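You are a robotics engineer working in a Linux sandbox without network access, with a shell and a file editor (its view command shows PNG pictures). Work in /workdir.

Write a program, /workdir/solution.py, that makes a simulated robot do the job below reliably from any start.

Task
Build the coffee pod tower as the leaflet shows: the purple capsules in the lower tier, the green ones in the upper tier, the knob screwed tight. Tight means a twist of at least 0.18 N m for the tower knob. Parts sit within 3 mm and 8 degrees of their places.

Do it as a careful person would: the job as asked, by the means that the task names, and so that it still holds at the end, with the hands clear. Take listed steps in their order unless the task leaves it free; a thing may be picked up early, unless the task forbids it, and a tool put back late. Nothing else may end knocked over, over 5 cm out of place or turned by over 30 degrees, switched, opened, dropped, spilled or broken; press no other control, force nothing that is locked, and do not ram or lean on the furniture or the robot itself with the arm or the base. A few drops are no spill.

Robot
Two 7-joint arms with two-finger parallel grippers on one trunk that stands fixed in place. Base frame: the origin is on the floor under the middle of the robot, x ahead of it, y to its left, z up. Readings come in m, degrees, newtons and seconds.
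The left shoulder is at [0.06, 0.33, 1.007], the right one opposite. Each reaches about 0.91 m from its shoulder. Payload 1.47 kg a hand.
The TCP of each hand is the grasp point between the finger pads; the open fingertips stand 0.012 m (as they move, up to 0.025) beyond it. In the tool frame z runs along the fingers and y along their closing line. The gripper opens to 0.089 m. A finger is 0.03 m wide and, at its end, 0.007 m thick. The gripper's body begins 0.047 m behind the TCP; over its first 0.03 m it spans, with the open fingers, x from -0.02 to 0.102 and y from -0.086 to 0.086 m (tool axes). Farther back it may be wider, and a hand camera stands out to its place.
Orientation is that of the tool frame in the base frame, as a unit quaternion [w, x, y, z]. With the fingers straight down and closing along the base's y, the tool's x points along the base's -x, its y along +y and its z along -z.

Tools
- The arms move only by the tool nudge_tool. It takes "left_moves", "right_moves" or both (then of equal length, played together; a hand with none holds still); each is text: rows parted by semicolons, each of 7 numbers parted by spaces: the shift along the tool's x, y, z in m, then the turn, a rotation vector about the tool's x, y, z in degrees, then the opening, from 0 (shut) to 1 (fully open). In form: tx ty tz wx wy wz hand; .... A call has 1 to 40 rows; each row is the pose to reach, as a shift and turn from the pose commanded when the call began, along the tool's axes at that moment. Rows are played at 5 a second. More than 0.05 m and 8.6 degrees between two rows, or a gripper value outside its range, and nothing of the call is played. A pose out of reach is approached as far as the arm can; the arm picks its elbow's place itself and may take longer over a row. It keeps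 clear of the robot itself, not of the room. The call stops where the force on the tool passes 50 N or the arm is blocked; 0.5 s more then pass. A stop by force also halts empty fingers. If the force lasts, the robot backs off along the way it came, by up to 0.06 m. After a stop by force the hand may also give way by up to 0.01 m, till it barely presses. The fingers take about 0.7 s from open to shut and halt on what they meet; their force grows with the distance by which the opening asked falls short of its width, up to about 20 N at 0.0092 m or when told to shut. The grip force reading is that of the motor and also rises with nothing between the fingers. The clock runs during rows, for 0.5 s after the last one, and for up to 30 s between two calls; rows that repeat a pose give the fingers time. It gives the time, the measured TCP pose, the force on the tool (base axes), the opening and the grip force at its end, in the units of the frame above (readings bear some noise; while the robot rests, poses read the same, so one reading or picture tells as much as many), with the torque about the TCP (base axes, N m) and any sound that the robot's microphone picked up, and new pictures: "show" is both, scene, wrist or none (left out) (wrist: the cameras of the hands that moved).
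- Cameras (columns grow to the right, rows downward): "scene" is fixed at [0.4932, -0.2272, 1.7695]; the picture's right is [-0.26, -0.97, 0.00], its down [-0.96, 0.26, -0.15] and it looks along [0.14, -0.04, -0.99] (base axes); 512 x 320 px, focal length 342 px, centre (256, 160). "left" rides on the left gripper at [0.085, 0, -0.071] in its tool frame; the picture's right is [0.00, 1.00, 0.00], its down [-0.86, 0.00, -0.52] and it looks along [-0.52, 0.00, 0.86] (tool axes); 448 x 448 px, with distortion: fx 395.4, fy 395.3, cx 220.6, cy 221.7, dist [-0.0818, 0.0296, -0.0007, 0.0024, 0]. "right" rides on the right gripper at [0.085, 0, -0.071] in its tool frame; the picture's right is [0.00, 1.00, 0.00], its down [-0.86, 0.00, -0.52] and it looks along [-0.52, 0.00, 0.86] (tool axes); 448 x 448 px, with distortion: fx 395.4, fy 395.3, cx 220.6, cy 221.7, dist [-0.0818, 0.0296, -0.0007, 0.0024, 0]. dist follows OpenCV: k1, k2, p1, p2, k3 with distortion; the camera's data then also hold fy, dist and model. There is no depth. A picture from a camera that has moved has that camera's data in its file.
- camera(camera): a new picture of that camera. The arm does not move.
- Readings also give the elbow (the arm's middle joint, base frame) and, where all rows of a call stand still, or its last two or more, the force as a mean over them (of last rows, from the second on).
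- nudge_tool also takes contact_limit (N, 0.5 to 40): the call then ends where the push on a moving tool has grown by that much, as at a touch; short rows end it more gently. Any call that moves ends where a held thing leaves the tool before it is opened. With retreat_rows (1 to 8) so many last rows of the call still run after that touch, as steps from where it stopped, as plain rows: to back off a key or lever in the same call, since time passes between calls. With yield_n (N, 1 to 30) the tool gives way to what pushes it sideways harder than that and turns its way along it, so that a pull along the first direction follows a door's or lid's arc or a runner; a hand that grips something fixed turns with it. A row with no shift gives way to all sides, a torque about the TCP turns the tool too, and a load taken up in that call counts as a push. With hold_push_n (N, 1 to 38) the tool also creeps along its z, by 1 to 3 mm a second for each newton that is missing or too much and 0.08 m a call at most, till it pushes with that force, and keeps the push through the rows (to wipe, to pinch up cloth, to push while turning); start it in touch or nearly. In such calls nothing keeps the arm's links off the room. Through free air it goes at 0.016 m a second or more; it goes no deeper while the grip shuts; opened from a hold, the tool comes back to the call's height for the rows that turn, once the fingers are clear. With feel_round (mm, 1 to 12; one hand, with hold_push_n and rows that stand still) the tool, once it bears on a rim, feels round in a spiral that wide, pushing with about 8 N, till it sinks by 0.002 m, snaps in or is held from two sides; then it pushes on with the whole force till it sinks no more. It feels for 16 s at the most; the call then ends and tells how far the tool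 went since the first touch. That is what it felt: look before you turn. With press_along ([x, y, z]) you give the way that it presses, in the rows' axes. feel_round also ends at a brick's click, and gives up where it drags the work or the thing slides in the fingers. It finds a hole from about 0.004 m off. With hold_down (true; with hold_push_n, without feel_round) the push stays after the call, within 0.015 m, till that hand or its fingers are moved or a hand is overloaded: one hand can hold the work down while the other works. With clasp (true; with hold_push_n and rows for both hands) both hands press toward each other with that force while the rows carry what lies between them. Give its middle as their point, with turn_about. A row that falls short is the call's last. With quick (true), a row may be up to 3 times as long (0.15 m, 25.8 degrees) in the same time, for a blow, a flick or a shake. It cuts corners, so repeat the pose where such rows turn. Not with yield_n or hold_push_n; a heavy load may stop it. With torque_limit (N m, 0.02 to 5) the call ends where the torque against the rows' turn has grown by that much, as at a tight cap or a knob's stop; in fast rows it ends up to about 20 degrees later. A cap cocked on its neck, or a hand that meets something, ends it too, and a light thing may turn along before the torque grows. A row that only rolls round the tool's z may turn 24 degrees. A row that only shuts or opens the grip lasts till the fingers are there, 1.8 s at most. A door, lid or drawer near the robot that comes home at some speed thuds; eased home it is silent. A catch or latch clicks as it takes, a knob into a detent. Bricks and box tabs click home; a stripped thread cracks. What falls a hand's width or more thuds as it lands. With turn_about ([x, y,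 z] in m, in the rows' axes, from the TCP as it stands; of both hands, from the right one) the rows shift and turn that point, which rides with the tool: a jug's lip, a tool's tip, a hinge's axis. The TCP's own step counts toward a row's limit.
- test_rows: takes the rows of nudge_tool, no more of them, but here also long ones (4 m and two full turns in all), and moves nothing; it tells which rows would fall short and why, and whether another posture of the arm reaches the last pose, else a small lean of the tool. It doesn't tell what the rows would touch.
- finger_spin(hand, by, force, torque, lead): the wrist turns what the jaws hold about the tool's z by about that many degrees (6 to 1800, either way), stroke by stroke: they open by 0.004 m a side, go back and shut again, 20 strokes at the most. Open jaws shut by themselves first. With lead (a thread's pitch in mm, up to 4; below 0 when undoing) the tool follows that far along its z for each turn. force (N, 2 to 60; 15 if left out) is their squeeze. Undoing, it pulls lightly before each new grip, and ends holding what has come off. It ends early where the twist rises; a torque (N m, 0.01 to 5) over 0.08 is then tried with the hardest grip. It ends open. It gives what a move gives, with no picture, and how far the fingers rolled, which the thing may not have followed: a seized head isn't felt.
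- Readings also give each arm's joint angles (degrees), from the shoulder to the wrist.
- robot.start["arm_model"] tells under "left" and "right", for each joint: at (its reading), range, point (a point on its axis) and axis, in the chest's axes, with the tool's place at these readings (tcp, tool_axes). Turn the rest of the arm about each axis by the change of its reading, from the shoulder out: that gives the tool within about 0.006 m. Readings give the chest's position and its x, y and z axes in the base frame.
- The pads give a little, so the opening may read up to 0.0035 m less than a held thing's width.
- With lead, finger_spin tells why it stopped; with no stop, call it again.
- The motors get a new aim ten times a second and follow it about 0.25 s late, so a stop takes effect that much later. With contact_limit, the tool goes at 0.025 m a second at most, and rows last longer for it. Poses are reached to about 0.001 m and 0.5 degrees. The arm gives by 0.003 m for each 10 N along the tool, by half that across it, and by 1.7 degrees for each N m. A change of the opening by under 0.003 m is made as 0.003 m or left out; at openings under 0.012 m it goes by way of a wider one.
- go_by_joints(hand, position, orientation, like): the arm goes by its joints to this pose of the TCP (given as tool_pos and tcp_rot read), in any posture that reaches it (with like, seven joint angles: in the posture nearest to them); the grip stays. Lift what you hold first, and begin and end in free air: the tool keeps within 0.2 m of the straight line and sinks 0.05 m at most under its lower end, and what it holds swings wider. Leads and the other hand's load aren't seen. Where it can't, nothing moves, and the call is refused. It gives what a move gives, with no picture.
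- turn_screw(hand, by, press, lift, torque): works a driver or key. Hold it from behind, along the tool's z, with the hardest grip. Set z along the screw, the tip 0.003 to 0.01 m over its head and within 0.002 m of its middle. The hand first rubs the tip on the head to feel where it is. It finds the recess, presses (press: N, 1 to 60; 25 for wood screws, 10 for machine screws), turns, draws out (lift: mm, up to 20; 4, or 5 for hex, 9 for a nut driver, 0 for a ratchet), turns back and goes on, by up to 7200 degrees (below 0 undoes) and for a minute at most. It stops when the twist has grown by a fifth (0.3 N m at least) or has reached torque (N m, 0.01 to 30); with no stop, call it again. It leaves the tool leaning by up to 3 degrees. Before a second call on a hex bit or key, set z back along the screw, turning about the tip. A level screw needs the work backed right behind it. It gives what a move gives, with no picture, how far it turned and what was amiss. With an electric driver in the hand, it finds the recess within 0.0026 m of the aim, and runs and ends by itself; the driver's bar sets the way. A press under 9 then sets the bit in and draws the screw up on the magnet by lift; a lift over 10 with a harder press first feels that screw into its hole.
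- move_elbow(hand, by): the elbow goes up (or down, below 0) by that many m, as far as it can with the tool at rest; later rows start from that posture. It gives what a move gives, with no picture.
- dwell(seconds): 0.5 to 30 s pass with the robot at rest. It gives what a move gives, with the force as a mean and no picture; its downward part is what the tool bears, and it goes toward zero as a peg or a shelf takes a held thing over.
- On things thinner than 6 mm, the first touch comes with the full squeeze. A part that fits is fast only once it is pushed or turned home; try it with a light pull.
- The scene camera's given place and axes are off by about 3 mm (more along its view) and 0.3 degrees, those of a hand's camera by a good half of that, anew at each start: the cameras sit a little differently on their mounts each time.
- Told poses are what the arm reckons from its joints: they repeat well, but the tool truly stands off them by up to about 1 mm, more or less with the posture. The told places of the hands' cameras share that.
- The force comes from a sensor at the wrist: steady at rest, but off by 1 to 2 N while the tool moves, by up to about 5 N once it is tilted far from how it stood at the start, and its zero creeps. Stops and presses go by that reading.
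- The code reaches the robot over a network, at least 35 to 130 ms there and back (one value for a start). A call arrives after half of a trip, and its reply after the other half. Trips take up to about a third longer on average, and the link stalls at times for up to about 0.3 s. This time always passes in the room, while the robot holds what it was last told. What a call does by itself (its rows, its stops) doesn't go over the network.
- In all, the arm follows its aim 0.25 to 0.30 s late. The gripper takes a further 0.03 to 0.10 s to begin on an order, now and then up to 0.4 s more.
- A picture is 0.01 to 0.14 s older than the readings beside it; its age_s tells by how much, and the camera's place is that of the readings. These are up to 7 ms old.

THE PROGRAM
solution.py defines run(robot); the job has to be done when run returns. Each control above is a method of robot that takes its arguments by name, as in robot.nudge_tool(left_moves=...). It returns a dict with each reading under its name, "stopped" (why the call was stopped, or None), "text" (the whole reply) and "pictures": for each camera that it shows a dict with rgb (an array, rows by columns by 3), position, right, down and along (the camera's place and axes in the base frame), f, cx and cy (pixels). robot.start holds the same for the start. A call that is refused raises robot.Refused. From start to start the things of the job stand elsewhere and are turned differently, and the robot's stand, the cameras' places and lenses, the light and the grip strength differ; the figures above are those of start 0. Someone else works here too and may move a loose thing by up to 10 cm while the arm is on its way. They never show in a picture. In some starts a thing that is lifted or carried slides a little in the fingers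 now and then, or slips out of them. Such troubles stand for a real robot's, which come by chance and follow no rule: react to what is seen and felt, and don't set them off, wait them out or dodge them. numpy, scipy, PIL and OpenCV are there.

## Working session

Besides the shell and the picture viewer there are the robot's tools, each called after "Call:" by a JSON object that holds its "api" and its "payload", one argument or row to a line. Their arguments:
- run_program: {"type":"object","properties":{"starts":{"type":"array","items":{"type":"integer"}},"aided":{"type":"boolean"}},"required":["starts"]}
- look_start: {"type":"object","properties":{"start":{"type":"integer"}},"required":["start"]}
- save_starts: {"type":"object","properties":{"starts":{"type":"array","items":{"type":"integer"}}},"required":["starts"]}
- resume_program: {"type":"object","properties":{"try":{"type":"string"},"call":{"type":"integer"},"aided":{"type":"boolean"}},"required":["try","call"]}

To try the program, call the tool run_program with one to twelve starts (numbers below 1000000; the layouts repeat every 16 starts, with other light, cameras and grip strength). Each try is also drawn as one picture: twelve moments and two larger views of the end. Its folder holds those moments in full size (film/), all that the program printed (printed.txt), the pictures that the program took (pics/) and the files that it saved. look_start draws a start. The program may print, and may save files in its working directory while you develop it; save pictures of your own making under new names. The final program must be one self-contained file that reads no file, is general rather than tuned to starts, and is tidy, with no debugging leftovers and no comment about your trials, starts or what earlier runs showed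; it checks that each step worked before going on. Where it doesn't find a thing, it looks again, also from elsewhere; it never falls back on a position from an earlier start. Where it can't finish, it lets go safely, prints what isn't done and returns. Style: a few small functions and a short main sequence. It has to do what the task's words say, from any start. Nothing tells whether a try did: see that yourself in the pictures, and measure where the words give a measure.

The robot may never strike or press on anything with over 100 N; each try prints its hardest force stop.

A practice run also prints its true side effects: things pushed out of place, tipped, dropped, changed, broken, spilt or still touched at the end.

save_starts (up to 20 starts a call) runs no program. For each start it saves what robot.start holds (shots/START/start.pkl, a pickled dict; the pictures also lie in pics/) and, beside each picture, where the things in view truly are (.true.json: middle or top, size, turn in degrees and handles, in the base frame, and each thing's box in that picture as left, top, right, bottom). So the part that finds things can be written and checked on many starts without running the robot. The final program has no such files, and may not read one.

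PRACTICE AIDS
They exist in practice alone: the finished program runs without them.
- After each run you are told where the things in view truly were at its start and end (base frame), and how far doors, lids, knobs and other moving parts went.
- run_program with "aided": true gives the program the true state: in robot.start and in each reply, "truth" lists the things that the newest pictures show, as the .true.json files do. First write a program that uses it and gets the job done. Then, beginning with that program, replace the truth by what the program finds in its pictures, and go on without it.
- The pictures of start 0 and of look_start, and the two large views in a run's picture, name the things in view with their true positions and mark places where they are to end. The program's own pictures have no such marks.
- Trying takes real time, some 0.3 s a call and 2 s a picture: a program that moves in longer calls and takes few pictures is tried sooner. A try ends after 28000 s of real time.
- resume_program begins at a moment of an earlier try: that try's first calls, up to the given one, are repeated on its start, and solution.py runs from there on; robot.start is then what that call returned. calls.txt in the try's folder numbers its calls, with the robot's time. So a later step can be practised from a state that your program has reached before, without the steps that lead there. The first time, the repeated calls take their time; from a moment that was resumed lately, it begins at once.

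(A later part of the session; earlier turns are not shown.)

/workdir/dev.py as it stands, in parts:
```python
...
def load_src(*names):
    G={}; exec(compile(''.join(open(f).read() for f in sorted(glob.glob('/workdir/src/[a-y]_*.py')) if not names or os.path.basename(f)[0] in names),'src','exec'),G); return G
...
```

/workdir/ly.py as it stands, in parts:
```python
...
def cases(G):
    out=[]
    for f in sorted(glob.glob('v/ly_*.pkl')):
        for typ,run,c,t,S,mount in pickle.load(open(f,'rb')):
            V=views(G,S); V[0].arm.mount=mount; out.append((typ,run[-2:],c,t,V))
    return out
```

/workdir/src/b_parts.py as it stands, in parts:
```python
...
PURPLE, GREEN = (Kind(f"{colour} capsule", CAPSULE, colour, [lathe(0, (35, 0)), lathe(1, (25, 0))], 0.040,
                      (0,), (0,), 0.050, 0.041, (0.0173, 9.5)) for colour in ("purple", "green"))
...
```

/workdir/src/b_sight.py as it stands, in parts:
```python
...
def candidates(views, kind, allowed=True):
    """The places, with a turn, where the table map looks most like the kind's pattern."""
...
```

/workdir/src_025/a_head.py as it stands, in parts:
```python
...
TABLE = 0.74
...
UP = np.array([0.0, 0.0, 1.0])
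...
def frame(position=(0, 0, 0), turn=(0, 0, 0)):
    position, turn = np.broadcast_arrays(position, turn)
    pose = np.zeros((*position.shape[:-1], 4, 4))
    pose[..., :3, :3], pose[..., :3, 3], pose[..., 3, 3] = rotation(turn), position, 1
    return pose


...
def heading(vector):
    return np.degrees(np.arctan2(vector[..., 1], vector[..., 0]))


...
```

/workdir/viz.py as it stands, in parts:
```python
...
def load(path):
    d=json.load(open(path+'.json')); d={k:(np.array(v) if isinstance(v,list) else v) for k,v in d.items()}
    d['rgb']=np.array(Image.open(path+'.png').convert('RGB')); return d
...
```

```bash
cd /workdir && cat src/c_arm.py src/e_plan.py
```

```text
# ---------------------------------------------------------------- the arms

class Arm:
    def __init__(self, robot, side):
        self.robot, self.side = robot, side
        self.outward = 1 if side == "left" else -1
        self.model = {key: np.array(value) for key, value in robot.start["arm_model"][side].items()}
        self.chest = np.array(robot.start["chest position"])
        self.shoulder = self.chest + self.model["point"][0]
        self.mount = np.eye(4)  # the correction of the camera's told place
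        self.held = None        # the part in the fingers, with its pose in the tool's frame
        self.grasp = None       # the hand pose in which it was taken
        self.read(robot.start)
        self.opening = self.width

    def read(self, reply):
        w, x, y, z = reply[f"{self.side}_tcp_rot"]
        self.tool = frame(reply[f"{self.side}_tool_pos"], Rotation.from_quat([x, y, z, w]).as_rotvec(degrees=True))
        self.width = reply[f"{self.side}_width"]
        self.push, self.twist = reply[f"{self.side}_wrist_force"][2], reply[f"{self.side}_ft_torque"][2]
        self.joints = np.array(reply[f"{self.side}_joint angles"])
        self.hand = hand_pose(self.tool, heading(self.tool[:3, 3] - self.shoulder) + self.outward * self.joints[6])
        return reply

    @property
    def grips(self):
        return self.width > self.opening + 0.002

    def call(self, control, **arguments):
        return self.read(getattr(self.robot, control)(**arguments))

    def nudge(self, rows, **options):
        """Plays shifts and turns in the tool's axes; tells why it was stopped, if it was."""
        rows = np.c_[rows, np.full(len(rows), self.opening / FULL_OPENING)]
        text = "; ".join(" ".join(f"{value:.5f}" for value in row) for row in rows)
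        return self.call("nudge_tool", **{f"{self.side}_moves": text}, **options)["stopped"]

    def play(self, path, **options):
        shifts = np.linalg.inv(self.tool) @ tool_frame(path)
        return self.nudge(np.c_[shifts[:, :3, 3], rotation_vector(shifts[:, :3, :3])], **options)

    def roll(self, turns, depth=0.0, **options):
        return self.nudge([(0, 0, depth, 0, 0, turn) for turn in turns], **options)

    def move(self, *corners, stride=0.04, **options):
        """Goes through free air, in stretches over which the elbow stays swung inward."""
        path = np.array(steps(self.hand, corners, stride) + [corners[-1]])
        while len(path):
            swing, _, drop = self.elbow(self.links(self.joints)[1])
            if swing > 0 and abs(swing - SWING) > 10 and abs(drop) > 0.01:
                self.call("move_elbow", hand=self.side, by=-float(drop))
            swings = self.elbow(self.links(self.predict(self.joints, path[:40]))[1])[0]
            fine = (abs(swings - SWING) < 20) | (swing <= 0)
            fine &= abs(path[:40, 3:] - self.hand[3:]).sum(axis=1) < 165
            count = max(int(np.cumprod(fine).sum()), min(2, len(path)))
            stopped = self.play(path[:count], **options)
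            if stopped or np.linalg.norm((self.hand - path[count - 1]) / (0.008, 0.008, 0.008, 4, 4)) > 1:
                raise Failed(stopped or f"the {self.side} hand fell short of its pose")
            path = path[count:]

    def grip(self, opening):
        self.opening = min(opening, FULL_OPENING)
        self.roll([0])

    def links(self, joints):
        """The tool's frame, and a point on each joint's axis with that axis."""
        turned = frame(np.broadcast_to(self.chest, (*joints.shape[:-1], 3)))
        points, axes = [], []
        for k, (point, axis) in enumerate(zip(self.model["point"], self.model["axis"])):
            points.append(turned[..., :3, :3] @ point + turned[..., :3, 3])
            axes.append(turned[..., :3, :3] @ axis)
            turn = (joints[..., k:k + 1] - self.model["at"][k]) * axis
            turned = turned @ frame(point, turn) @ frame(-point)
        tool = turned @ frame(self.model["tcp"], rotation_vector(self.model["tool_axes"].T))
        return tool, np.stack(points, -2), np.stack(axes, -2)

    def elbow(self, points):
        """The elbow's swing toward the robot's middle, its shift per radian, and its drop to SWING."""
        shoulder, elbow, wrist = points[..., 0, :], points[..., 3, :], points[..., 4, :]
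        axis = unit(wrist - shoulder)
        inward = unit(np.cross(axis, UP)) * self.outward
        upward = unit(UP - axis * axis[..., 2:])
        across, above = (((elbow - shoulder) * way).sum(-1) for way in (inward, upward))
        drop = upward[..., 2] * (above - np.hypot(across, above) * np.cos(np.radians(SWING)))
        return np.degrees(np.arctan2(across, above)), inward * above[..., None] - upward * across[..., None], drop

    def predict(self, joints, path, keep_swing=False):
        """The joint angles along a path: the arm makes the least joint motion that gets there."""
        history = []
        for hand in path:
            tool, points, axes = self.links(joints)
            goal = tool_frame(hand)
            turn = rotation_vector(goal[..., :3, :3] @ np.swapaxes(tool[..., :3, :3], -1, -2))
            error = np.concatenate([goal[..., :3, 3] - tool[..., :3, 3], np.radians(turn)], -1)
            effect = np.concatenate([np.cross(axes, tool[..., None, :3, 3] - points), axes], -1)
            if keep_swing:
                swing, shift, _ = self.elbow(points)
                along = (np.cross(axes, points[..., 3:4, :] - points) * unit(shift)[..., None, :]).sum(-1)
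                effect = np.concatenate([effect, (along * (np.arange(7) < 3))[..., None]], -1)
                missing = np.radians(SWING - swing) * np.linalg.norm(shift, axis=-1)
                error = np.concatenate([error, missing[..., None] / 2], -1)
            square = np.swapaxes(effect, -1, -2) @ effect + 1e-4 * np.eye(effect.shape[-1])
            joints = joints + np.degrees(effect @ np.linalg.solve(square, error[..., None]))[..., 0]
            history.append(joints)
        return np.array(history)


# ---------------------------------------------------------------- choosing how to hold things

CLEARANCE = 0.014

# Ways to take a part, as lists of the hand's turn from the part's heading, its lean and its shift along the tool's x.
FROM_ABOVE = list(product(range(0, 360, 10), range(-20, 41, 10), [0]))
PLUMB = list(product(range(0, 360, 10), [0], [0]))
TIPPING = [*product([0], (-35, -30), [0]), *product([180], (45, 50, 55, 60, 65), [0])]
FLIPPING = list(product(range(0, 360, 30), (-35, 60, 65), [0]))
ACROSS = list(product((0, 180), range(-30, 51, 10), [0]))
ENDWISE = list(product((75, 90, 105, 255, 270, 285), range(-30, 51, 10), (-0.006, 0, 0.006)))


def above(hand, z=TRAVEL):
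    return hand + RISE * (z - hand[..., 2:3])


def route(arm, scene, goal):
    """The corners of a way to above the goal; the hand turns only where it has room to."""
    def roomy(hand):
        away = hand[..., :2] - arm.shoulder[:2]
        place = arm.shoulder[:2] + unit(away) * np.linalg.norm(away, axis=-1, keepdims=True).clip(0.40, 0.64)
        place = np.maximum(place, (0, scene.wall + 0.19))
        ahead = heading(place - arm.shoulder[:2])[..., None]
        return np.concatenate([place, hand[..., 2:3], hand[..., 3:4].clip(ahead - 140, ahead + 140), hand[..., 4:].clip(-15, 15)], -1)

    start = above(arm.hand, max(arm.hand[2], TRAVEL))
    return [start, roomy(start), roomy(goal), goal]


def travel(arm, scene, goal):
    corners = route(arm, scene, goal)
    arm.move(*(corners[::3] if (abs(goal - arm.hand)[3:] < 12).all() else corners))


def rate_room(hands, width, field):
    """How far the hand stays from everything: 0 where it touches, 1 where it has ample room."""
    points = moved(tool_frame(hands), hand_points(width))
    guards = [grown(field + (field > TABLE + 0.001) * margin / 2, margin) for margin in (0.002, 0.004, 0.008, 0.012, 0.02)]
    return (points[..., 2:] > look_up(np.dstack(guards), points) + 0.001).all(axis=1).mean(axis=1)


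def rate_posture(arm, scene, hands, field):
    """How far the arm stays from its limits and from the room on its way to the hand poses, from 0 to 1."""
    joints, slack, guard = np.broadcast_to(arm.joints, (len(hands), 7)), [], grown(field, 0.08)
    start, (low, high) = np.broadcast_to(arm.hand, hands.shape), arm.model["range"].T
    for goal in (*route(arm, scene, above(hands))[2:], hands):
        joints, start = arm.predict(joints, steps(start, [goal], 0.08, 20) + [goal] * 2, True)[-1], goal
        tool, links, _ = arm.links(joints)
        elbow, wrist = links[:, 3], links[:, 4]
        slack += [2 - np.linalg.norm(tool[:, :3, 3] - goal[:, :3], axis=-1) / 0.002,
                  (np.minimum(joints - low, high - joints).min(axis=-1) - 12) / 25,
                  (joints[:, 3] - 35) / 20, (155 - joints[:, 3]) / 10, (joints[:, 5] - 22) / 20,
                  (elbow[:, 1] - scene.wall - 0.11) / 0.04, (wrist[:, 1] - scene.wall - 0.10) / 0.04,
                  (wrist[:, 2] - look_up(guard, wrist) - 0.08) / 0.03]
    return np.min(slack, axis=0).clip(0, 1)


def rate(arm, scene, hands, width, part=None):
    """The merit of hand poses for taking a part of that width or setting it down; 0 rules a pose out."""
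    _, first, same = np.unique(np.round(hands.reshape(-1, 5) / (0.002, 0.002, 0.002, 5, 5)), True, True, axis=0)
    unlike, field = hands.reshape(-1, 5)[first], scene.heights(without=part)
    merit = 1.0 * (abs(unlike[:, 4]) < 66)
    if merit.any():
        merit[merit > 0] = rate_room(unlike[merit > 0], width + CLEARANCE, field)
    if merit.any():
        merit[merit > 0] = np.minimum(merit[merit > 0], rate_posture(arm, scene, unlike[merit > 0], field))
    return merit[same].reshape(hands.shape[:-1])


def hands_for(arm, tools):
    return hand_pose(tools, heading(tools[..., :3, 3] - arm.shoulder))


def span(part, way):
    return part.kind.height if way is ENDWISE else part.kind.width


def grasps(arm, part, way):
    """The hand poses that have the part between the fingers."""
    axis, width = part.pose[:3, 2], span(part, way)
    centre = part.pose[:3, 3] + axis * (width / 2 if way is ENDWISE else part.kind.hold)
    yaw = heading(part.pose[:3, 1]) - 90
    tools = (tool_frame([(*centre, yaw + turn, lean) for turn, lean, _ in way])
             @ frame([(shift, 0, 0.010 - fingertip(width)) for _, _, shift in way]))
    lowest = moved(tools, hand_boxes(width)[0])[..., 2].min(axis=-1)
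    return hands_for(arm, frame(UP * np.maximum(TABLE + 0.003 - lowest, 0)[:, None]) @ tools)


def choose_grasp(arm, scene, part, way, goals):
    """The best hand pose for taking the part to one of the goals, or None."""
    hands, (turns, leans, shifts) = grasps(arm, part, way), np.array(way).T
    merit = rate(arm, scene, hands, span(part, way), part)
    effort = abs(leans) / 150 + abs(hands[:, 3] - arm.hand[3]) / 1500 + abs(shifts) * 20 + part.lies * abs(wrap(turns, 90)) / 80
    hands, effort, merit = hands[merit > 0], effort[merit > 0, None], merit[merit > 0, None]
    if not len(hands):
        return None
    ends = hands_for(arm, goals @ np.linalg.inv(part.pose) @ tool_frame(hands)[:, None])
    end_merit = rate(arm, scene, ends, span(part, way), part)
    score = np.minimum(merit, end_merit) + (merit + end_merit) / 10 - effort - abs(ends[..., 3] - hands[:, 3:4]) / 1500
    return hands[np.where(end_merit > 0, score, -9).max(axis=1).argmax()] if end_merit.any() else None


def choose_goal(arm, scene, goals):
    """The index of the goal to which the held part is best brought."""
    hands = hands_for(arm, goals @ np.linalg.inv(arm.held.pose))
    merit = rate(arm, scene, hands, arm.width)
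    if not merit.any():
        raise Failed(f"the hand has no room to set the {arm.held.kind.name} down")
    return np.where(merit > 0, merit - abs(hands[:, 3] - arm.hand[3]) / 1000, -9).argmax()


def easy_goals(arms, scene, part, rest, way):
    """Poses like rest, at free spots within the arms' reach, from which the first arm can well take the part that way."""
    spots = scene.free_spots(part, arms)
    if not len(spots):
        raise Failed(f"there is no free place for the {part.kind.name}")
    goals = (frame(spots)[:, None] @ YAWS[::2] @ frame((*-rest[:2, 3], -TABLE)) @ rest).reshape(-1, 4, 4)
    hands = np.array([grasps(arms[0], Thing(part.kind, goal), way) for goal in goals])
    merit = rate(arms[0], scene.finished(), hands, part.kind.width, part).max(axis=1)
    return goals[merit >= 0.7 * merit.max()]
```

```bash
cd /workdir && cat src/f_job.py src/z_dev.py fault.py
```

```text
# ---------------------------------------------------------------- looking

VIEWPOINTS = np.array([(0.42, -0.25, 1.1, -70, 40), (0.58, -0.25, 1.1, -40, 45), (0.62, -0.15, 1.1, 0, 40),
                       (0.58, 0.02, 1.1, 20, 35), (0.42, 0.02, 1.1, 30, 31), (0.42, -0.18, 1.1, 0, 31)])
ELSEWHERE = np.array([(0, 0, 0, 0, 0), (0.03, 0.04, -0.03, 15, -8), (-0.02, 0.02, 0.03, -10, 4)])
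MOUNT_SPREAD = (0.002, 0.002, 0.002, 0.2, 0.2, 0.2)
NUDGED = changes((0, -0.016, 0.016), (0, -0.016, 0.016), yaw=(0, 18, -18, 36, -36))
PUSHED = np.r_[NUDGED, changes(np.arange(-6, 7) * 0.017, np.arange(-6, 7) * 0.017)]


def look_from(arm, scene, hands):
    arm.opening = FULL_OPENING
    travel(arm, scene, above(hands[0], max(hands[0, 2], TRAVEL)))
    views = []
    for hand in hands:
        arm.move(hand)
        views.append(View(arm))
    return views


def look_round(arm, scene, base, z):
    ahead = heading(base.pose[:3, 3] - arm.shoulder)
    return look_from(arm, scene, np.array([(*base.pose[:2, 3], z, ahead + turn, 0) for turn in (-100, -35, 30, 95)]))


def find_base(arm, scene, views):
    """Measures the base and its post from all round, and with them the camera's place on the hand."""
    places = [place for _, place in candidates(views, BASE)[:3]] + [base.pose for base in scene.tower.values()]
    if not places:
        raise Failed("the base is not to be seen")
    arm.mount, sliding = np.eye(4), (0.01, 0.01, 0, 0, 0, 0)
    base = max((settle(views, BASE, place) for place in places), key=lambda thing: thing.support)
    base, = fit(views, [base], base.pose, sliding, mount_spread=MOUNT_SPREAD)
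    close = look_round(arm, scene, base, 0.89)
    base, = fit(views + close, [base], base.pose, sliding, mount_spread=MOUNT_SPREAD)
    base, = search(close, [base], base.pose, changes(yaw=range(0, 90, 15)), (0.001, 0.001, 0, 0, 0, 10), reaches=(3, 3, 2, 2))
    base, = fit(views + close, [base], base.pose, (0.01, 0.01, 0, 0, 0, 5), (3, 3, 2, 2), MOUNT_SPREAD)
    log("  base", base.pose[:3, 3], heading(base.pose[:3, 0]), base.support, "mount", arm.mount[:3, 3] * 1000, [round(fit([view], [base], base.pose, (0,) * 6, (3,))[0].support, 2) for view in close])
    if min(fit([view], [base], base.pose, (0,) * 6, (3,))[0].support for view in close) < 0.3:
        raise Failed("the base is not where it was seen")
    scene.tower = {0: base}


def see_tower(views, tower, starts=NUDGED):
    """The tower's parts where the views show them, should it have slid or turned."""
    parts = search(views, tower.values(), tower[0].pose, starts, (0.005, 0.005, 0, 0, 0, 2), 0.45, reaches=FAR)
    log("  tower shift", (parts[0].pose - tower[0].pose)[:2, 3] * 1000, "%.1f" % wrap(heading(parts[0].pose[:3, 0]) - heading(tower[0].pose[:3, 0])), "%.2f" % parts[0].support)
    if parts[0].support < 0.33:
        raise Failed("the tower is no longer where it was")
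    return dict(zip(tower, parts))


def review(arm, scene):
    """Looks whether the parts on the top tier, and the next part, sit in their places; one stuck above counts as loose."""
    views = look_round(arm, scene, scene.tower[0], TRAVEL + 0.02)
    scene.tower, scene.loose = see_tower(views, scene.tower, PUSHED), []
    top = UPPER_TIER if UPPER_TIER in scene.tower else 1
    for number in [number for number in scene.tower if number > top] + scene.missing[:1]:
        kind, seat = PLAN[number][0], scene.seats(number)[0]
        starts = changes(z=np.r_[0, -0.007, -0.004, np.arange(0.006, 0.87 - seat[2, 3], 0.007)])
        part, = search(views, [Thing(kind, seat)], seat, starts, (0.003, 0.003, 0.003, 0, 0, 3), 0.65)
        log("  review", number, (part.pose - seat)[:3, 3] * 1000, "%.2f" % part.support)
        scene.tower.pop(number, None)
        if part.support > 0.55 and distance(part.pose, seat) < 0.004 and part.pose[2, 3] < seat[2, 3] + 0.004:
            scene.tower[number] = Thing(kind, part.pose if kind is KNOB else seat)
        elif part.support > 0.55:
            scene.loose.append(part)


def look_around(arm, scene, attempt):
    views = look_from(arm, scene, VIEWPOINTS + ELSEWHERE[attempt % len(ELSEWHERE)])
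    scene.wall = find_wall(views)
    if len(scene.tower) < 2:
        find_base(arm, scene, views)
    if attempt:
        review(arm, scene)
    scene.take_stock(views)
    log("  stock", scene.wall, [(t.kind.name[:3], *np.round(t.middle[:2, 3] * 1000).astype(int).tolist(), round(float(t.pose[2, 2])), round(float(t.support), 2)) for t in scene.fixtures + scene.loose])


def see_again(arm, part):
    """Looks closely at a part before it is taken; tells whether it rests the way it was thought to."""
    views, kind, before = [View(arm)], part.kind, part.pose
    starts = changes((0, -0.01, 0.01), (0, -0.01, 0.01), yaw=(0, -20, 20) if part.lies else kind.guesses)
    seen, = search(views, [part], part.middle, starts, enough=0.8, reaches=FAR)
    if seen.support < 0.6:
        place = frame((*moved(before, UP * 0.7 * kind.height)[0, :2], TABLE))
        seen = max(seen, settle(views, kind, place, FAR), key=lambda thing: thing.support)
    log("  pick look", part.kind.name, seen.pose[:3, 3], "shift", (seen.pose - part.pose)[:2, 3] * 1000, "%.2f" % seen.support)
    if seen.support < 0.45:
        raise Failed(f"the {kind.name} is no longer where it was")
    part.pose = seen.pose
    return abs(seen.pose[2, 2] - before[2, 2]) < 0.5


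def see_in_hand(arm):
    """Looks how the held part sits in the fingers."""
    view, kind, hold = View(arm), arm.held.kind, arm.held.pose
    pivot = arm.tool @ frame(hold[:3, 3] + hold[:3, 2] * kind.hold, (0, np.degrees(np.arctan2(hold[0, 2], hold[2, 2])), 0))
    starts = changes(x=(0, -0.007, 0.007), z=(0, -0.007, 0.007), pitch=(0, -15, 15))
    seen, = search([view], [Thing(kind, arm.tool @ hold)], pivot, starts, (0.004, 0.0007, 0.004, 0, 5, 4), 0.55)
    change = np.linalg.inv(pivot) @ seen.pose @ np.linalg.inv(view.tool @ hold) @ pivot
    log("  in hand", change[:3, 3] * 1000, rotation_vector(change[:3, :3]), "%.2f" % seen.support)
    if seen.support < 0.35:
        raise Failed(f"the {kind.name} sits askew in the fingers")
    arm.held.pose, view.hidden = np.linalg.inv(arm.tool) @ seen.pose, seen.solids
    return view


def check_seated(arm, scene, number, seat):
    """Looks whether the part sits in its place, and counts it to the tower."""
    view = View(arm)
    tower = see_tower([view], {**scene.tower, number: Thing(PLAN[number][0], seat)})
    part = tower[number]
    seen, = fit([view], [part], part.pose, (0.003, 0.003, 0, 0, 0, 4))
    log("  seated", (seen.pose - part.pose)[:2, 3] * 1000, "%.1f" % wrap(heading(seen.pose[:3, 0]) - heading(part.pose[:3, 0])), "%.2f" % seen.support)
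    if seen.support < 0.35 or distance(seen.pose, part.pose) > 0.0035:
        raise Failed(f"the {part.kind.name} does not sit in its place")
    part.pose[:3, :3], scene.tower = seen.pose[:3, :3], tower


# ---------------------------------------------------------------- handling

def lower(arm, z, limit=3):
    """Goes straight down to a height, or to a touch, and tells how far it stays above that height."""
    if arm.hand[2] > z + 0.0001:
        arm.play(steps(arm.hand, [above(arm.hand, z)], max(0.004, (arm.hand[2] - z) / 39)), contact_limit=limit)
    return arm.hand[2] - z


def squeeze(arm, part, width):
    arm.grip(width - (0.006 if part.kind.solids is CAPSULE and part.pose[2, 2] > -0.7 else 0.012))
    if not arm.grips or arm.width > width + 0.004:
        raise Failed(f"the fingers missed the {part.kind.name}")


def check_grip(arm):
    if not arm.grips:
        raise Failed(f"the {arm.held.kind.name} has left the fingers")


def pick(arm, scene, part, way, goals):
    """Takes the part so that it can go to one of the goals; tells whether that plan stood up to a close look."""
    width, before = span(part, way), frame()
    for _ in range(6):
        grasp = choose_grasp(arm, scene, part, way, goals)
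        if grasp is None:
            return False
        arm.opening = width + CLEARANCE
        if (abs(grasp - arm.hand) > (0.008, 0.008, 1, 6, 6)).any():
            travel(arm, scene, above(grasp))
        arm.move(grasp + 0.05 * RISE)
        if distance(part.pose, before) < 0.004:
            break
        before = part.pose
        if not see_again(arm, part):
            return False
    else:
        raise Failed(f"the {part.kind.name} cannot be made out")
    log("  grasp", grasp)
    if lower(arm, grasp[2]) > 0.003 and lower(arm, grasp[2]) > 0.003:
        raise Failed(f"the hand met something on its way to the {part.kind.name}")
    squeeze(arm, part, width)
    scene.loose.remove(part)
    arm.held, arm.grasp = Thing(part.kind, np.linalg.inv(tool_frame(grasp)) @ part.pose), grasp
    return True


def hand_at(arm, goal):
    """The hand pose that has the held part at the goal."""
    return hands_for(arm, goal @ np.linalg.inv(arm.held.pose))


def bring(arm, scene, goals):
    """Carries the held part over the best of the goals, and gives that one's index."""
    index = choose_goal(arm, scene, goals)
    travel(arm, scene, above(hand_at(arm, goals[index])))
    check_grip(arm)
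    return index


def approach(arm, scene, goal):
    """Brings the held part to just over what lies under the goal; gives the hand's height at the goal."""
    hand = hand_at(arm, goal)
    beneath = look_up(grown(scene.heights(), arm.held.kind.radius), goal[:3, 3])
    log("  place", hand)
    arm.move(above(hand))
    arm.move(hand + RISE * (max(beneath - goal[2, 3], 0) + 0.012), stride=0.005, contact_limit=5)
    return hand[2]


def let_go(arm):
    arm.held = None
    if arm.grips:
        arm.grip(arm.width + CLEARANCE)
    arm.move(above(arm.hand, max(arm.hand[2], TRAVEL)))


def put_down(arm, scene, part, goals):
    part.pose = goals[bring(arm, scene, goals)]
    if part.stands:
        see_in_hand(arm)
    lower(arm, approach(arm, scene, part.pose) - 0.002, 1.5)
    check_grip(arm)
    let_go(arm)
    scene.loose.append(part)


def insert(arm, z, tolerance, turns):
    """Lowers the held part into its seat, feeling for the way in at these turns; tells whether it got there."""
    yaw, gap = arm.hand[3], lower(arm, z - 0.001)
    for turn in turns:
        log("  gap", gap - 0.001)
        if gap < tolerance or not arm.grips:
            break
        if turn:
            arm.move(np.array([*arm.hand[:3] + 0.003 * UP, yaw + turn, arm.hand[4]]))
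        arm.roll([0] * 5, hold_push_n=4, feel_round=2, press_along=(-arm.tool[2, :3]).tolist())
        gap = lower(arm, z - 0.001)
    check_grip(arm)
    return -0.005 < gap < tolerance


def park(arm, scene):
    """Puts back what the hand holds and takes it out of the way."""
    if arm.held and arm.grips:
        travel(arm, scene, above(arm.grasp))
        lower(arm, arm.grasp[2], 4)
    let_go(arm)
    travel(arm, scene, np.array([0.40, 0.42 if arm.side == "left" else -0.26, 1.08, 0, 0]))


# ---------------------------------------------------------------- getting parts ready

def way_to_use(part):
    if not part.stands:
        return TIPPING if part.lies else FLIPPING
    return PLUMB if part.kind is KNOB else FROM_ABOVE


def ways_to_shift(part):
    return (ACROSS, ENDWISE) if part.lies else (FROM_ABOVE,)


def shift_aside(arms, scene, part):
    """Moves a part that is hard to take to an easy place, with the other arm if need be."""
    for users, way in product((arms[:1], arms), ways_to_shift(part)):
        arm, goals = users[-1], easy_goals(users, scene, part, part.pose, way_to_use(part))
        if choose_grasp(arm, scene, part, way, goals) is not None:
            for idle in users[:-1]:
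                park(idle, scene)
            if pick(arm, scene, part, way, goals):
                put_down(arm, scene, part, goals)
            for helper in users[1:]:
                park(helper, scene)
            return
    raise Failed(f"neither hand can take the {part.kind.name}")


def make_room(arms, scene):
    """Moves away the parts that the finished tower would hem in."""
    future = scene.finished()
    future.loose = []
    for part in [part for part in scene.loose if part.kind is not TIER]:
        if distance(part.pose, scene.tower[0].pose) < 0.18 and all(
                rate(arms[0], future, grasps(arms[0], part, way), span(part, way)).max() < 0.25 for way in ways_to_shift(part)):
            shift_aside(arms, scene, part)


def fetch(arms, scene, part, seats):
    """Takes the part upright; first turns it from its head to its side and from there to its foot, if need be."""
    for _ in range(7):
        arm, way, goals = arms[0], way_to_use(part), seats
        if not part.stands:
            tipped = Thing(part.kind, frame(TABLE * UP) @ (np.eye(4) if part.lies else part.kind.on_side))
            goals = easy_goals([arm], scene, part, tipped.pose, way_to_use(tipped))
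            goals = (goals[:, None] @ YAWS[::36 if part.lies else 3]).reshape(-1, 4, 4)
        if choose_grasp(arm, scene, part, way, goals) is None:
            shift_aside(arms, scene, part)
        elif pick(arm, scene, part, way, goals):
            if part.stands:
                return
            put_down(arm, scene, part, goals)
    raise Failed(f"the {part.kind.name} cannot be taken upright")


def add_part(arms, scene, number):
    arm, kind = arms[0], PLAN[number][0]
    log("STEP", kind.name)
    if number == UPPER_TIER:
        make_room(arms, scene)
    parts = [part for part in scene.loose if part.kind is kind]
    if not parts:
        raise Failed(f"no {kind.name} is to be seen")
    part = min(parts, key=lambda part: (not part.stands, distance(part.pose, scene.tower[0].pose)))
    fetch(arms, scene, part, scene.seats(number))
    index = bring(arm, scene, scene.seats(number))
    scene.tower = see_tower([see_in_hand(arm)], scene.tower)
    seat = scene.seats(number)[index]
    if kind is KNOB:
        start_thread(arm, scene, seat)
    elif not insert(arm, approach(arm, scene, seat), 0.010, (0, 0, 5, -5)):
        raise Failed(f"the {kind.name} does not go into its place")
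    let_go(arm)
    check_seated(arm, scene, number, seat)


# ---------------------------------------------------------------- the knob

TIGHT = 0.18


def start_thread(arm, scene, seat):
    """Sets the held knob on the stud and turns it till a light pull no longer lifts it."""
    seat = seat @ frame(turn=(heading(seat[:3, 3] - arm.shoulder) + 60 - hand_at(arm, seat)[3]) * UP)
    travel(arm, scene, above(hand_at(arm, seat)))
    for _ in range(2):
        z, free = approach(arm, scene, seat), arm.push
        insert(arm, z, 0.0025, (0,))
        arm.roll([0, 0, *range(12, 157, 12)], hold_push_n=3, yield_n=1)
        log("  turned", arm.hand, arm.push - free)
        for _ in range(12):
            arm.roll([0, 0], -0.001)
            if arm.push < free - 2:
                log("  pulled", arm.hand, arm.push - free)
                return
        check_grip(arm)
    raise Failed("the knob does not catch the thread")


def stroke(arm, start, knob, turns, twist, **options):
    """Turns the knob, bearing down so that the tower stays, and rolls back open; tells whether that twist was met."""
    squeeze(arm, knob, KNOB.width)
    stopped = arm.roll([0, 0, *turns], hold_push_n=3, torque_limit=twist, **options)
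    arm.grip(KNOB.width + CLEARANCE)
    arm.roll(np.linspace(0, arm.hand[3] - start[3], 12), arm.hand[2] - start[2])
    return "torque" in (stopped or "")


def screw_tight(arm, scene):
    """Runs the knob down to its seat in long strokes, then tightens it in slow ones."""
    log("STEP screw")
    knob, axis = scene.tower[LAST], scene.tower[UPPER_TIER].pose[:3, 3]
    start = np.array([*axis + 0.087 * UP, heading(axis - arm.shoulder) + 110, 0])
    arm.opening = KNOB.width + CLEARANCE
    travel(arm, scene, above(start))
    arm.move(above(start))
    if lower(arm, start[2]) > 0.003:
        raise Failed("the hand met something on its way to the knob")
    if not any(stroke(arm, start, knob, range(24, 241, 24), 0.08, yield_n=1) for _ in range(16)):
        raise Failed("the knob does not come to its seat")
    if not any(stroke(arm, start, knob, range(2, 41, 2), margin * TIGHT) for margin in (1.75, 1.5, 1.3, 1.15)):
        raise Failed("the knob does not get tight")
    let_go(arm)


# ---------------------------------------------------------------- the job

ATTEMPTS = 10


def build(arms, scene, attempt):
    """Goes on with the tower from how things stand now."""
    if attempt:
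        park(arms[0], scene)
    park(arms[1], scene)
    look_around(arms[0], scene, attempt)
    for number in scene.missing:
        add_part(arms, scene, number)
    screw_tight(arms[0], scene)
    review(arms[0], scene)
    if scene.missing:
        raise Failed("not all parts have stayed in their places")
    if scene.tower[LAST].pose[2, 3] > scene.tower[UPPER_TIER].pose[2, 3] + TIER.height + 0.003:
        raise Failed("the knob is not down on the upper tier")


def run(robot):
    arms, scene = (Arm(robot, "right"), Arm(robot, "left")), Scene()
    for attempt in range(ATTEMPTS):
        try:
            build(arms, scene, attempt)
            print("The tower is built and its knob is tight.")
            break
        except (Failed, robot.Refused) as failure:
            log("FAILED", failure)
            print(f"Held up: {failure}.")
    else:
        print("Not done:", *(f"placing part {number} ({PLAN[number][0].name})," for number in scene.missing), "tightening the knob.")
    for arm in arms:
        try:
            park(arm, scene)
        except (Failed, robot.Refused):
            arm.grip(arm.width + CLEARANCE)

# ---- dev harness
import pickle as _pk, time as _time, traceback as _tb
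np.set_printoptions(precision=4, suppress=True, linewidth=250)
_LOG = []
def log(*a):
    _LOG.append(' '.join(str(x) for x in a))
def _strip(r):
    r = dict(r); r['pictures'] = {k: {a: b for a, b in p.items() if a != 'rgb'} for k, p in (r.get('pictures') or {}).items()}
    return r
class _Proxy:
    def __init__(s, r): s._r = r; s.start = r.start; s.Refused = r.Refused; s.calls = [('start', {}, _strip(r.start))]
    def __getattr__(s, name):
        def f(**k):
            r = getattr(s._r, name)(**k); s.calls.append((name, k, _strip(r)))
            side = k.get('hand') or k.get('camera') or ('left' if 'left_moves' in k else 'right')
            if name == 'camera': log('#%d' % (len(s.calls) - 1), 'camera', side); return r
            opt = {a: (len(b.split(';')) if 'moves' in a else np.round(b, 3).tolist() if not isinstance(b, (str, bool)) else b) for a, b in k.items()}
            note = [l for l in r['text'].split('\n') if not l.startswith(('left_', 'right_', 't:', 'chest', 'right joints', 'left joints'))]
            log('#%d' % (len(s.calls) - 1), name[:5], *opt.values(), 't', r['t'], r[side + '_tool_pos'], np.round(r[side + '_joint angles']).astype(int).tolist(), 'ey', r[side + '_elbow'][1], 'F', r[side + '_wrist_force'][2], 'w', r[side + '_width'], note or '')
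            return r
        return f
_run = run
def run(robot):
    p = _Proxy(robot); t0 = _time.time()
    try: _run(p)
    except Exception:
        log(_tb.format_exc()); raise
    finally:
        log('real time', _time.time() - t0)
        _pk.dump(p.calls, open('calls.pkl', 'wb')); open('log.txt', 'w').write('\n'.join(_LOG) + '\n')

# ---- practice only: let go of some parts on purpose, to exercise the recovery
_bring, _n = bring, [0]
def bring(arm, scene, goals):
    if not _n[0]:
        rng = np.random.default_rng(int(abs(arm.mount[:3, 3]).sum() * 1e9))
        _n.append({int(k): (rng.uniform(0.03, 0.12), rng.uniform(-25, 25)) for k in (rng.integers(2, 6), rng.integers(7, 10), rng.integers(11, 17))})
    _n[0] += 1
    if _n[0] in _n[1]:
        rise, lean = _n[1][_n[0]]
        log('  DROP', arm.held.kind.name, rise, lean)
        arm.move(above(arm.hand, arm.hand[2] + rise))
        if arm.held.kind is not TIER: arm.move(arm.hand + (0, 0, 0, 0, lean * (rise > 0.05) * (abs(arm.hand[4]) < 25)))
        arm.grip(arm.width + 0.02)
        raise Failed('dropped on purpose')
    return _bring(arm, scene, goals)
```

```bash
cd /workdir && cat ly.py lyset.py e7.py e8.py e9.py fl.py dev.py lib2.py
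```

```text
from lib2 import *
def cases(G):
    out=[]
    for f in sorted(glob.glob('v/ly_*.pkl')):
        for typ,run,c,t,S,mount in pickle.load(open(f,'rb')):
            V=views(G,S); V[0].arm.mount=mount; out.append((typ,run[-2:],c,t,V))
    return out
# collect views of lying capsules with their truth
import sys
from lib2 import *
G=load_src(); G['log']=lambda *a:None
out=[]
for run in sys.argv[1:]:
    S,V,base=calib(G,run); L=open(f'runs/{run}/log.txt').read().split('\n'); idx={s['call']:k for k,s in enumerate(S)}; cams=[]
    def lying(rs):
        return [t for t in truth(rs) if ('capsule' in t['name'] or 'spacer' in t['name']) and t['tilt']>45 and t['centre'][2]<0.77]
    for i,l in enumerate(L):
        if ' camera ' in l and l.startswith('#'): cams.append(int(l.split()[0][1:]))
        if l.startswith('  stock') and len(cams)>10:
            ks=[idx[c] for c in cams[-10:-4]]
            if S[ks[0]]['right_tool_pos'][2]<1.05: continue
            for t in lying([S[k] for k in ks]): out.append(('survey',run,cams[-10],t,[S[k] for k in ks],V[0].arm.mount))
        if 'pick look' in l:
            k=idx[cams[-1]]
            for t in lying([S[k]]):
                if l.split()[2] in t['name'] and np.linalg.norm(np.array(t['centre'])-V[k].tool[:3,3])<0.1 and V[k].arm.side=='right': out.append(('low',run,cams[-1],t,[S[k]],V[0].arm.mount))
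    print(run,len(out),flush=True)
pickle.dump(out,open(f'v/ly_{sys.argv[1]}.pkl','wb'))
def run(robot):
    A=Arm(robot,'right')
    A.move(None,60,0); A.grip(0)
    for k in range(22):
        A.move(None,A.yaw-8,0,turn=2,hold=2)
        if k%7==0 or k==21: show(A,'spin','knob','base')
    for push in (8,15):
        A.grip(0.04); A.move(None,60,0); A.grip(0)
        A.play([[0]*6+[0]]*5,hold_push_n=push,hold_down=True); A.say('push'); show(A,'spin','knob','base')
        for k in range(4):
            A.play([[0]*5+[min(j,4)*1.0,0] for j in range(1,8)],hold_push_n=push,hold_down=True); A.say('roll')
        show(A,'spin','knob','base')
    A.grip(0.04); show(A,'spin','knob','base')
def rel(A):
    A.look('s'); k=[t for t in A.truth if 'knob' in t['name']][0]; b=[t for t in A.truth if 'base' in t['name']][0]
    print('    base',b['centre'],b['yaw'],'knob',k['centre'],'rel',(k['yaw']-b['yaw'])%360)
def run(robot):
    A=Arm(robot,'right')
    for tq in (0.05,0.05,0.1,0.15,0.2,0.25,0.3,0.3,0.4,0.5):
        r=A.take(robot.finger_spin(hand='right',by=240,lead=3,torque=tq)); print(tq); A.say('spin'); rel(A)
def quat(R): q=Rot.from_matrix(R).as_quat(); return [q[3],*q[:3]]
def run(robot):
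    L=Arm(robot,'left'); A=Arm(robot,'right')
    L.move([0.42,0.33,1.08]); A.take(L.rep)
    A.move([0.45,-0.25,1.08])
    r=A.take(robot.go_by_joints(hand='right',position=[0.42,-0.25,1.1],orientation=quat(ori(0,20)),like=[12,-25,0,90,0,90,0])); A.say('joints')
    for p,yaw,lean in [((0.38,-0.29,1.1),-60,40),((0.58,-0.29,1.1),-30,45),((0.62,-0.2,1.1),10,45),((0.58,-0.02,1.1),30,40),((0.38,-0.02,1.1),30,31),((0.38,-0.2,1.1),0,31)]:
        A.move(p,yaw,lean); A.look('survey')
    T=[t for t in A.truth if 'base' in t['name']]
    if not T:
        A.move((0.55,-0.2,1.1),0,31); A.look('x'); T=[t for t in A.truth if 'base' in t['name']]
    B=T[0]['centre'][:2]; az=np.degrees(np.arctan2(B[1]+0.33,B[0]-0.06))
    A.move([*B,1.0],az-90,0)
    for z,yaw,lean in [(0.92,-90,0),(0.94,0,5),(0.92,90,0),(0.92,60,25)]:
        A.move([*B,z],az+yaw,lean); A.look('base')
# fallen things: what the program believed against the truth
import sys,pickle,re,glob,numpy as np
for d in sorted(sum((glob.glob('/workdir/runs/'+a) for a in sys.argv[1:]),[])):
    C=pickle.load(open(d+'/calls.pkl','rb')); print('==',d[-12:]); n=0; odd=set()
    def T(w,xy):
        for i in range(n,max(n-60,0),-1):
            c=[t for t in C[i][2].get('truth') or [] if w in t['name'] and 'leaf' not in t['name'] and t['centre'][2]<0.775]
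            if c:
                t=min(c,key=lambda t:np.linalg.norm(np.array(t['centre'][:2])-xy))
                if np.linalg.norm(np.array(t['centre'][:2])-xy)<0.06: return t
    def f(t): return '(%.0f,%.0f tilt %d)'%(t['centre'][0]*1000,t['centre'][1]*1000,t['tilt']) if t else None
    o=[]
    for l in open(d+'/log.txt'):
        if l.startswith('#'): n=int(l.split()[0][1:])
        elif 'DROP' in l: o.append('\n DROP '+l.split()[1])
        elif l.startswith('FAILED') and 'purpose' not in l: o.append('!'+l[7:30].strip()+'\n')
        elif l.startswith('  stock'):
            for s in eval(l[l.index('['):]):
                if s[0] in('pur','gre','spa'):
                    t=T(s[0],np.array(s[1:3])/1000)
                    if not t or t['tilt']>20 or s[3]!=1: o.append(f'#{n} stock{s} true{f(t)}')
        elif 'pick look' in l:
            v=[float(x) for x in re.findall(r'-?\d+\.?\d*(?:e-?\d+)?',l)]; w=l.split()[2]; t=T(w,np.array(v[:2]))
            if w!='knob' and (not t or t['tilt']>20): o.append(f'L#{n} z%.3f %.2f {f(t)}'%(v[2],v[-1]))
    print(' '.join(o))
import pickle,glob,os,numpy as np,cv2
from PIL import Image
np.set_printoptions(precision=4,suppress=True,linewidth=200)
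def calls(run):
    run=glob.glob(f'/workdir/runs/{run}*')[0] if not os.path.isdir(run) else run
    C=pickle.load(open(run+'/calls.pkl','rb'))
    files={c:sorted(glob.glob(f'{run}/pics/*_{c}.png')) for c in ('left','right','scene')}
    for i,(n,k,r) in enumerate(C):
        for cam,p in r['pictures'].items():
            p['rgb']=np.array(Image.open(files[cam].pop(0)).convert('RGB'))
    return C
def shots(run):
    out=[]; last={}
    for i,(n,k,r) in enumerate(calls(run)):
        last={**last,**r,'call':i}
        if n=='camera': out.append(last)
    return out
def truth(replies):
    out=[]
    for r in replies:
        for t in r.get('truth',[]):
            if not any(o['name']==t['name'] and o['centre']==t['centre'] for o in out): out.append(t)
    return out
def sheet(ims,name,cols):
    h=max(i.shape[0] for i in ims); w=max(i.shape[1] for i in ims)
    W=np.zeros((h*((len(ims)+cols-1)//cols),w*cols,3),np.uint8)
    for k,i in enumerate(ims):
        if i.ndim==2: i=np.dstack([i]*3)
        W[k//cols*h:k//cols*h+i.shape[0],k%cols*w:k%cols*w+i.shape[1]]=i
    Image.fromarray(W).save('/workdir/v/'+name)
def load_src(*names):
    G={}; exec(compile(''.join(open(f).read() for f in sorted(glob.glob('/workdir/src/[a-y]_*.py')) if not names or os.path.basename(f)[0] in names),'src','exec'),G); return G
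RUNS=['011_start2','011_start4']+[f'012_start{s}' for s in (0,5,6,7,9,13,15)]
import types
def view(G,r,arm=None,cam='right',w=None):
    rob=types.SimpleNamespace(start={**START,**r},camera=lambda camera:r)
    A=G['Arm'](rob,cam)
    if w: A.width=w
    v=G['View'](A)
    if arm is not None: v.arm=arm
    return v
START=pickle.load(open('/workdir/shots/0/start.pkl','rb'))
def views(G,S):
    V=[view(G,r,cam=next(iter(r['pictures']))) for r in S]
    for v in V:
        if v.arm.side=='right': v.arm=V[0].arm
    return V
NAMES={'base':'BASE','tier':'TIER','purple':'PURPLE','green':'GREEN','spacer':'SPACER','knob':'KNOB','tower leaflet':'LEAFLET','feeder':'FEEDER'}
def overlay(G,v,things,size=400,pad=12,gamma=1):
    P,N,St=G['outline'](v,G['back_to_front'](v,things)); uv=v.project(P)
    allp=v.project(np.vstack([c for t in things for _,c in t.solids])).clip(0,448)
    m=(allp.min(0)+allp.max(0))/2; h=(allp.max(0)-allp.min(0)).max()/2+pad; S=size/2/h
    im=cv2.warpAffine((255*(v.rgb.clip(0,255)/255)**gamma).astype(np.uint8),np.array([[S,0,(h-m[0])*S],[0,S,(h-m[1])*S]]),(size,size),flags=cv2.INTER_CUBIC)
    if len(P):
        off,w=G['find_edges'](v,uv,N,St,3)
        for p,o,ww in zip((uv-m+h)*S,off,w): cv2.circle(im,tuple(np.round(p*16).astype(int)),20,(0,255,0) if abs(o)<1.2 and ww>0.5 else (255,0,0),-1,cv2.LINE_AA,4)
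    return im
def calibrated(G,run):
    S=shots(run); V=views(G,S); T=truth(S); Thing,fit,BASE,frame,UP=(G[k] for k in('Thing','fit','BASE','frame','UP'))
    b=Thing(BASE,G['candidates'](V[:6],BASE)[0][1]); ms=(0.002,0.002,0.002,0.2,0.2,0.2)
    b=fit(V,[b],(0.01,0.01,0,0,0,0),mount_spread=ms)[0]
    b=max([fit(V[6:],[Thing(BASE,b.pose@frame(turn=UP*a))],(0.001,0.001,0,0,0,10),reaches=(3,3,2,2))[0] for a in range(0,90,15)],key=lambda t:t.support)
    return V,T,fit(V,[b],(0.01,0.01,0,0,0,5),reaches=(3,3,2,2),mount_spread=ms)[0]
from dev import *
import pickle,os,re
def calib(G,run):
    """views of a full run with the calibrated mount"""
    S=shots(run); V=views(G,S)
    f=f'/workdir/v/{run}.mount.pkl'
    if os.path.exists(f): V[0].arm.mount,base=pickle.load(open(f,'rb'))
    else:
        lr=G['look_round']; G['look_round']=lambda *a:V[6:10]; sc=G['Scene']()
        G['find_base'](V[0].arm,sc,V[:6]); G['look_round']=lr; base=sc.tower[0].pose
        pickle.dump((V[0].arm.mount,base),open(f,'wb'))
    return S,V,base
def true_things(G,r,name):
    return [t for t in r['truth'] if name in t['name']]
def true_tower(G,r,upto=12):
    b=true_things(G,r,'tower base')[0]; sc=G['Scene']()
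    sc.tower={0:G['Thing'](G['BASE'],G['frame']((*b['centre'][:2],0.74),(0,0,b['yaw'])))}
    for n in range(1,upto+1): sc.tower[n]=G['Thing'](G['PLAN'][n][0],sc.seats(n)[0])
    return sc
R13=[f'013_start{s}' for s in (0,2,5,6,7,9)]
R18=[f'018_start{s}' for s in (0,1,3,4,6,8)]
```

```bash
cd /workdir && cat > l1.py <<'EOF'
import sys,time
from ly import *
G=load_src(); G['log']=lambda *a:None; globals().update({k:v for k,v in G.items() if not k.startswith('__')})
TS=pickle.load(open('v/true_survey.pkl','rb')); TL=pickle.load(open('v/true_low.pkl','rb'))
C=cases(G)
print(len(C),len(TS),len(TL)); print(list(TS.items())[:1])
for typ,run,c,t,V in C:
    if typ!='survey' or 'capsule' not in t['name']: continue
    kind=PURPLE if 'purple' in t['name'] else GREEN
    cs=candidates(V,kind); cen=np.array(t['centre'])
    d=[np.linalg.norm(p[:2,3]-cen[:2]) for s,p in cs]
    if not d or min(d)>0.04: print(run,c,'no candidate'); continue
    k=int(np.argmin(d)); 
    P=TS.get((run,c))
    if P is None: print(run,c,'no true'); continue
    P=getattr(P,'pose',P)
    loc=(np.linalg.inv(frame((*P[:2,3],TABLE),UP*heading(P[:3,2])))@cs[k][1])[:2,3]*1000
    print(run,c,t['name'][:6],np.round(cen[:2]*1000),'rank',k,'like %.2f'%cs[k][0],'cand in part frame',np.round(loc))
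EOF
OMP_NUM_THREADS=1 python3 l1.py
```

```text
84 41 43
[(('16', 92), array([[-0.062 , -0.9268, -0.3705,  0.6173],
       [ 0.153 , -0.3756,  0.9141, -0.0316],
       [-0.9863,  0.    ,  0.165 ,  0.7573],
       [ 0.    ,  0.    ,  0.    ,  1.    ]]))]
16 92 purple [610. -12.] rank 1 like 0.78 cand in part frame [22.  1.]
16 135 purple [610. -12.] rank 3 like 0.78 cand in part frame [21.  4.]
16 221 purple [622.  -8.] rank 3 like 0.79 cand in part frame [21.  4.]
16 263 purple [622.  -8.] rank 3 like 0.77 cand in part frame [21.  3.]
16 305 purple [622.  -8.] rank 3 like 0.78 cand in part frame [22.  5.]
16 352 purple [622.  -8.] rank 3 like 0.79 cand in part frame [21.  4.]
16 394 purple [622.  -8.] rank 3 like 0.77 cand in part frame [21.  4.]
16 437 purple [622.  -8.] rank 3 like 0.78 cand in part frame [22.  5.]
16 482 purple [622.  -8.] rank 3 like 0.79 cand in part frame [21.  4.]
17 120 purple [ 350. -500.] rank 4 like 0.36 cand in part frame [17. 23.]
17 160 purple [ 350. -500.] rank 3 like 0.79 cand in part frame [20. -5.]
17 202 purple [ 350. -500.] rank 3 like 0.77 cand in part frame [21. -6.]
17 243 purple [ 350. -500.] rank 4 like 0.37 cand in part frame [ 2. -8.]
17 282 purple [ 350. -500.] rank 3 like 0.79 cand in part frame [21. -7.]
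17 322 purple [ 350. -500.] rank 3 like 0.77 cand in part frame [21. -7.]
17 361 purple [ 350. -500.] rank 5 like 0.35 cand in part frame [19. 24.]
17 403 purple [ 350. -500.] rank 3 like 0.80 cand in part frame [19. -5.]
17 444 purple [ 350. -500.] rank 3 like 0.78 cand in part frame [21. -6.]
18 175 purple [373.  70.] rank 3 like 0.71 cand in part frame [24. -0.]
18 230 purple [384.  31.] rank 3 like 0.79 cand in part frame [19.  4.]
18 276 purple [384.  31.] rank 3 like 0.81 cand in part frame [19.  4.]
18 324 purple [384.  31.] rank 3 like 0.80 cand in part frame [19.  2.]
18 388 purple [384.  31.] rank 3 like 0.80 cand in part frame [19.  4.]
18 435 purple [384.  31.] rank 3 like 0.81 cand in part frame [19.  4.]
18 482 purple [384.  31.] rank 3 like 0.80 cand in part frame [20.  2.]
18 531 purple [384.  31.] rank 3 like 0.79 cand in part frame [19.  4.]
19 277 green  [ 557. -105.] rank 3 like 0.79 cand in part frame [23.  1.]
20 231 green  [ 346. -189.] rank 3 like 0.66 cand in part frame [22.  3.]
20 342 green  [ 346. -189.] rank 0 like 0.79 cand in part frame [22.  1.]
20 388 green  [ 346. -189.] rank 0 like 0.78 cand in part frame [21.  5.]
20 435 green  [ 346. -189.] rank 0 like 0.79 cand in part frame [22.  3.]
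20 486 green  [ 346. -189.] rank 0 like 0.80 cand in part frame [22.  3.]
20 532 green  [ 346. -189.] rank 0 like 0.78 cand in part frame [21.  5.]
20 595 green  [336. -94.] rank 0 like 0.75 cand in part frame [21. -3.]
23 78 purple [ 316. -323.] rank 2 like 0.75 cand in part frame [22.  1.]
23 261 purple [ 359. -480.] rank 3 like 0.67 cand in part frame [35.  1.]
23 379 green  [ 506. -302.] rank 2 like 0.84 cand in part frame [21.  5.]
23 456 green  [ 506. -302.] rank 1 like 0.84 cand in part frame [20.  3.]
23 527 green  [ 509. -288.] rank 0 like 0.83 cand in part frame [21.  2.]
23 581 green  [ 510. -285.] rank 0 like 0.82 cand in part frame [22.  4.]
23 638 green  [ 509. -284.] rank 0 like 0.83 cand in part frame [21.  4.]
```

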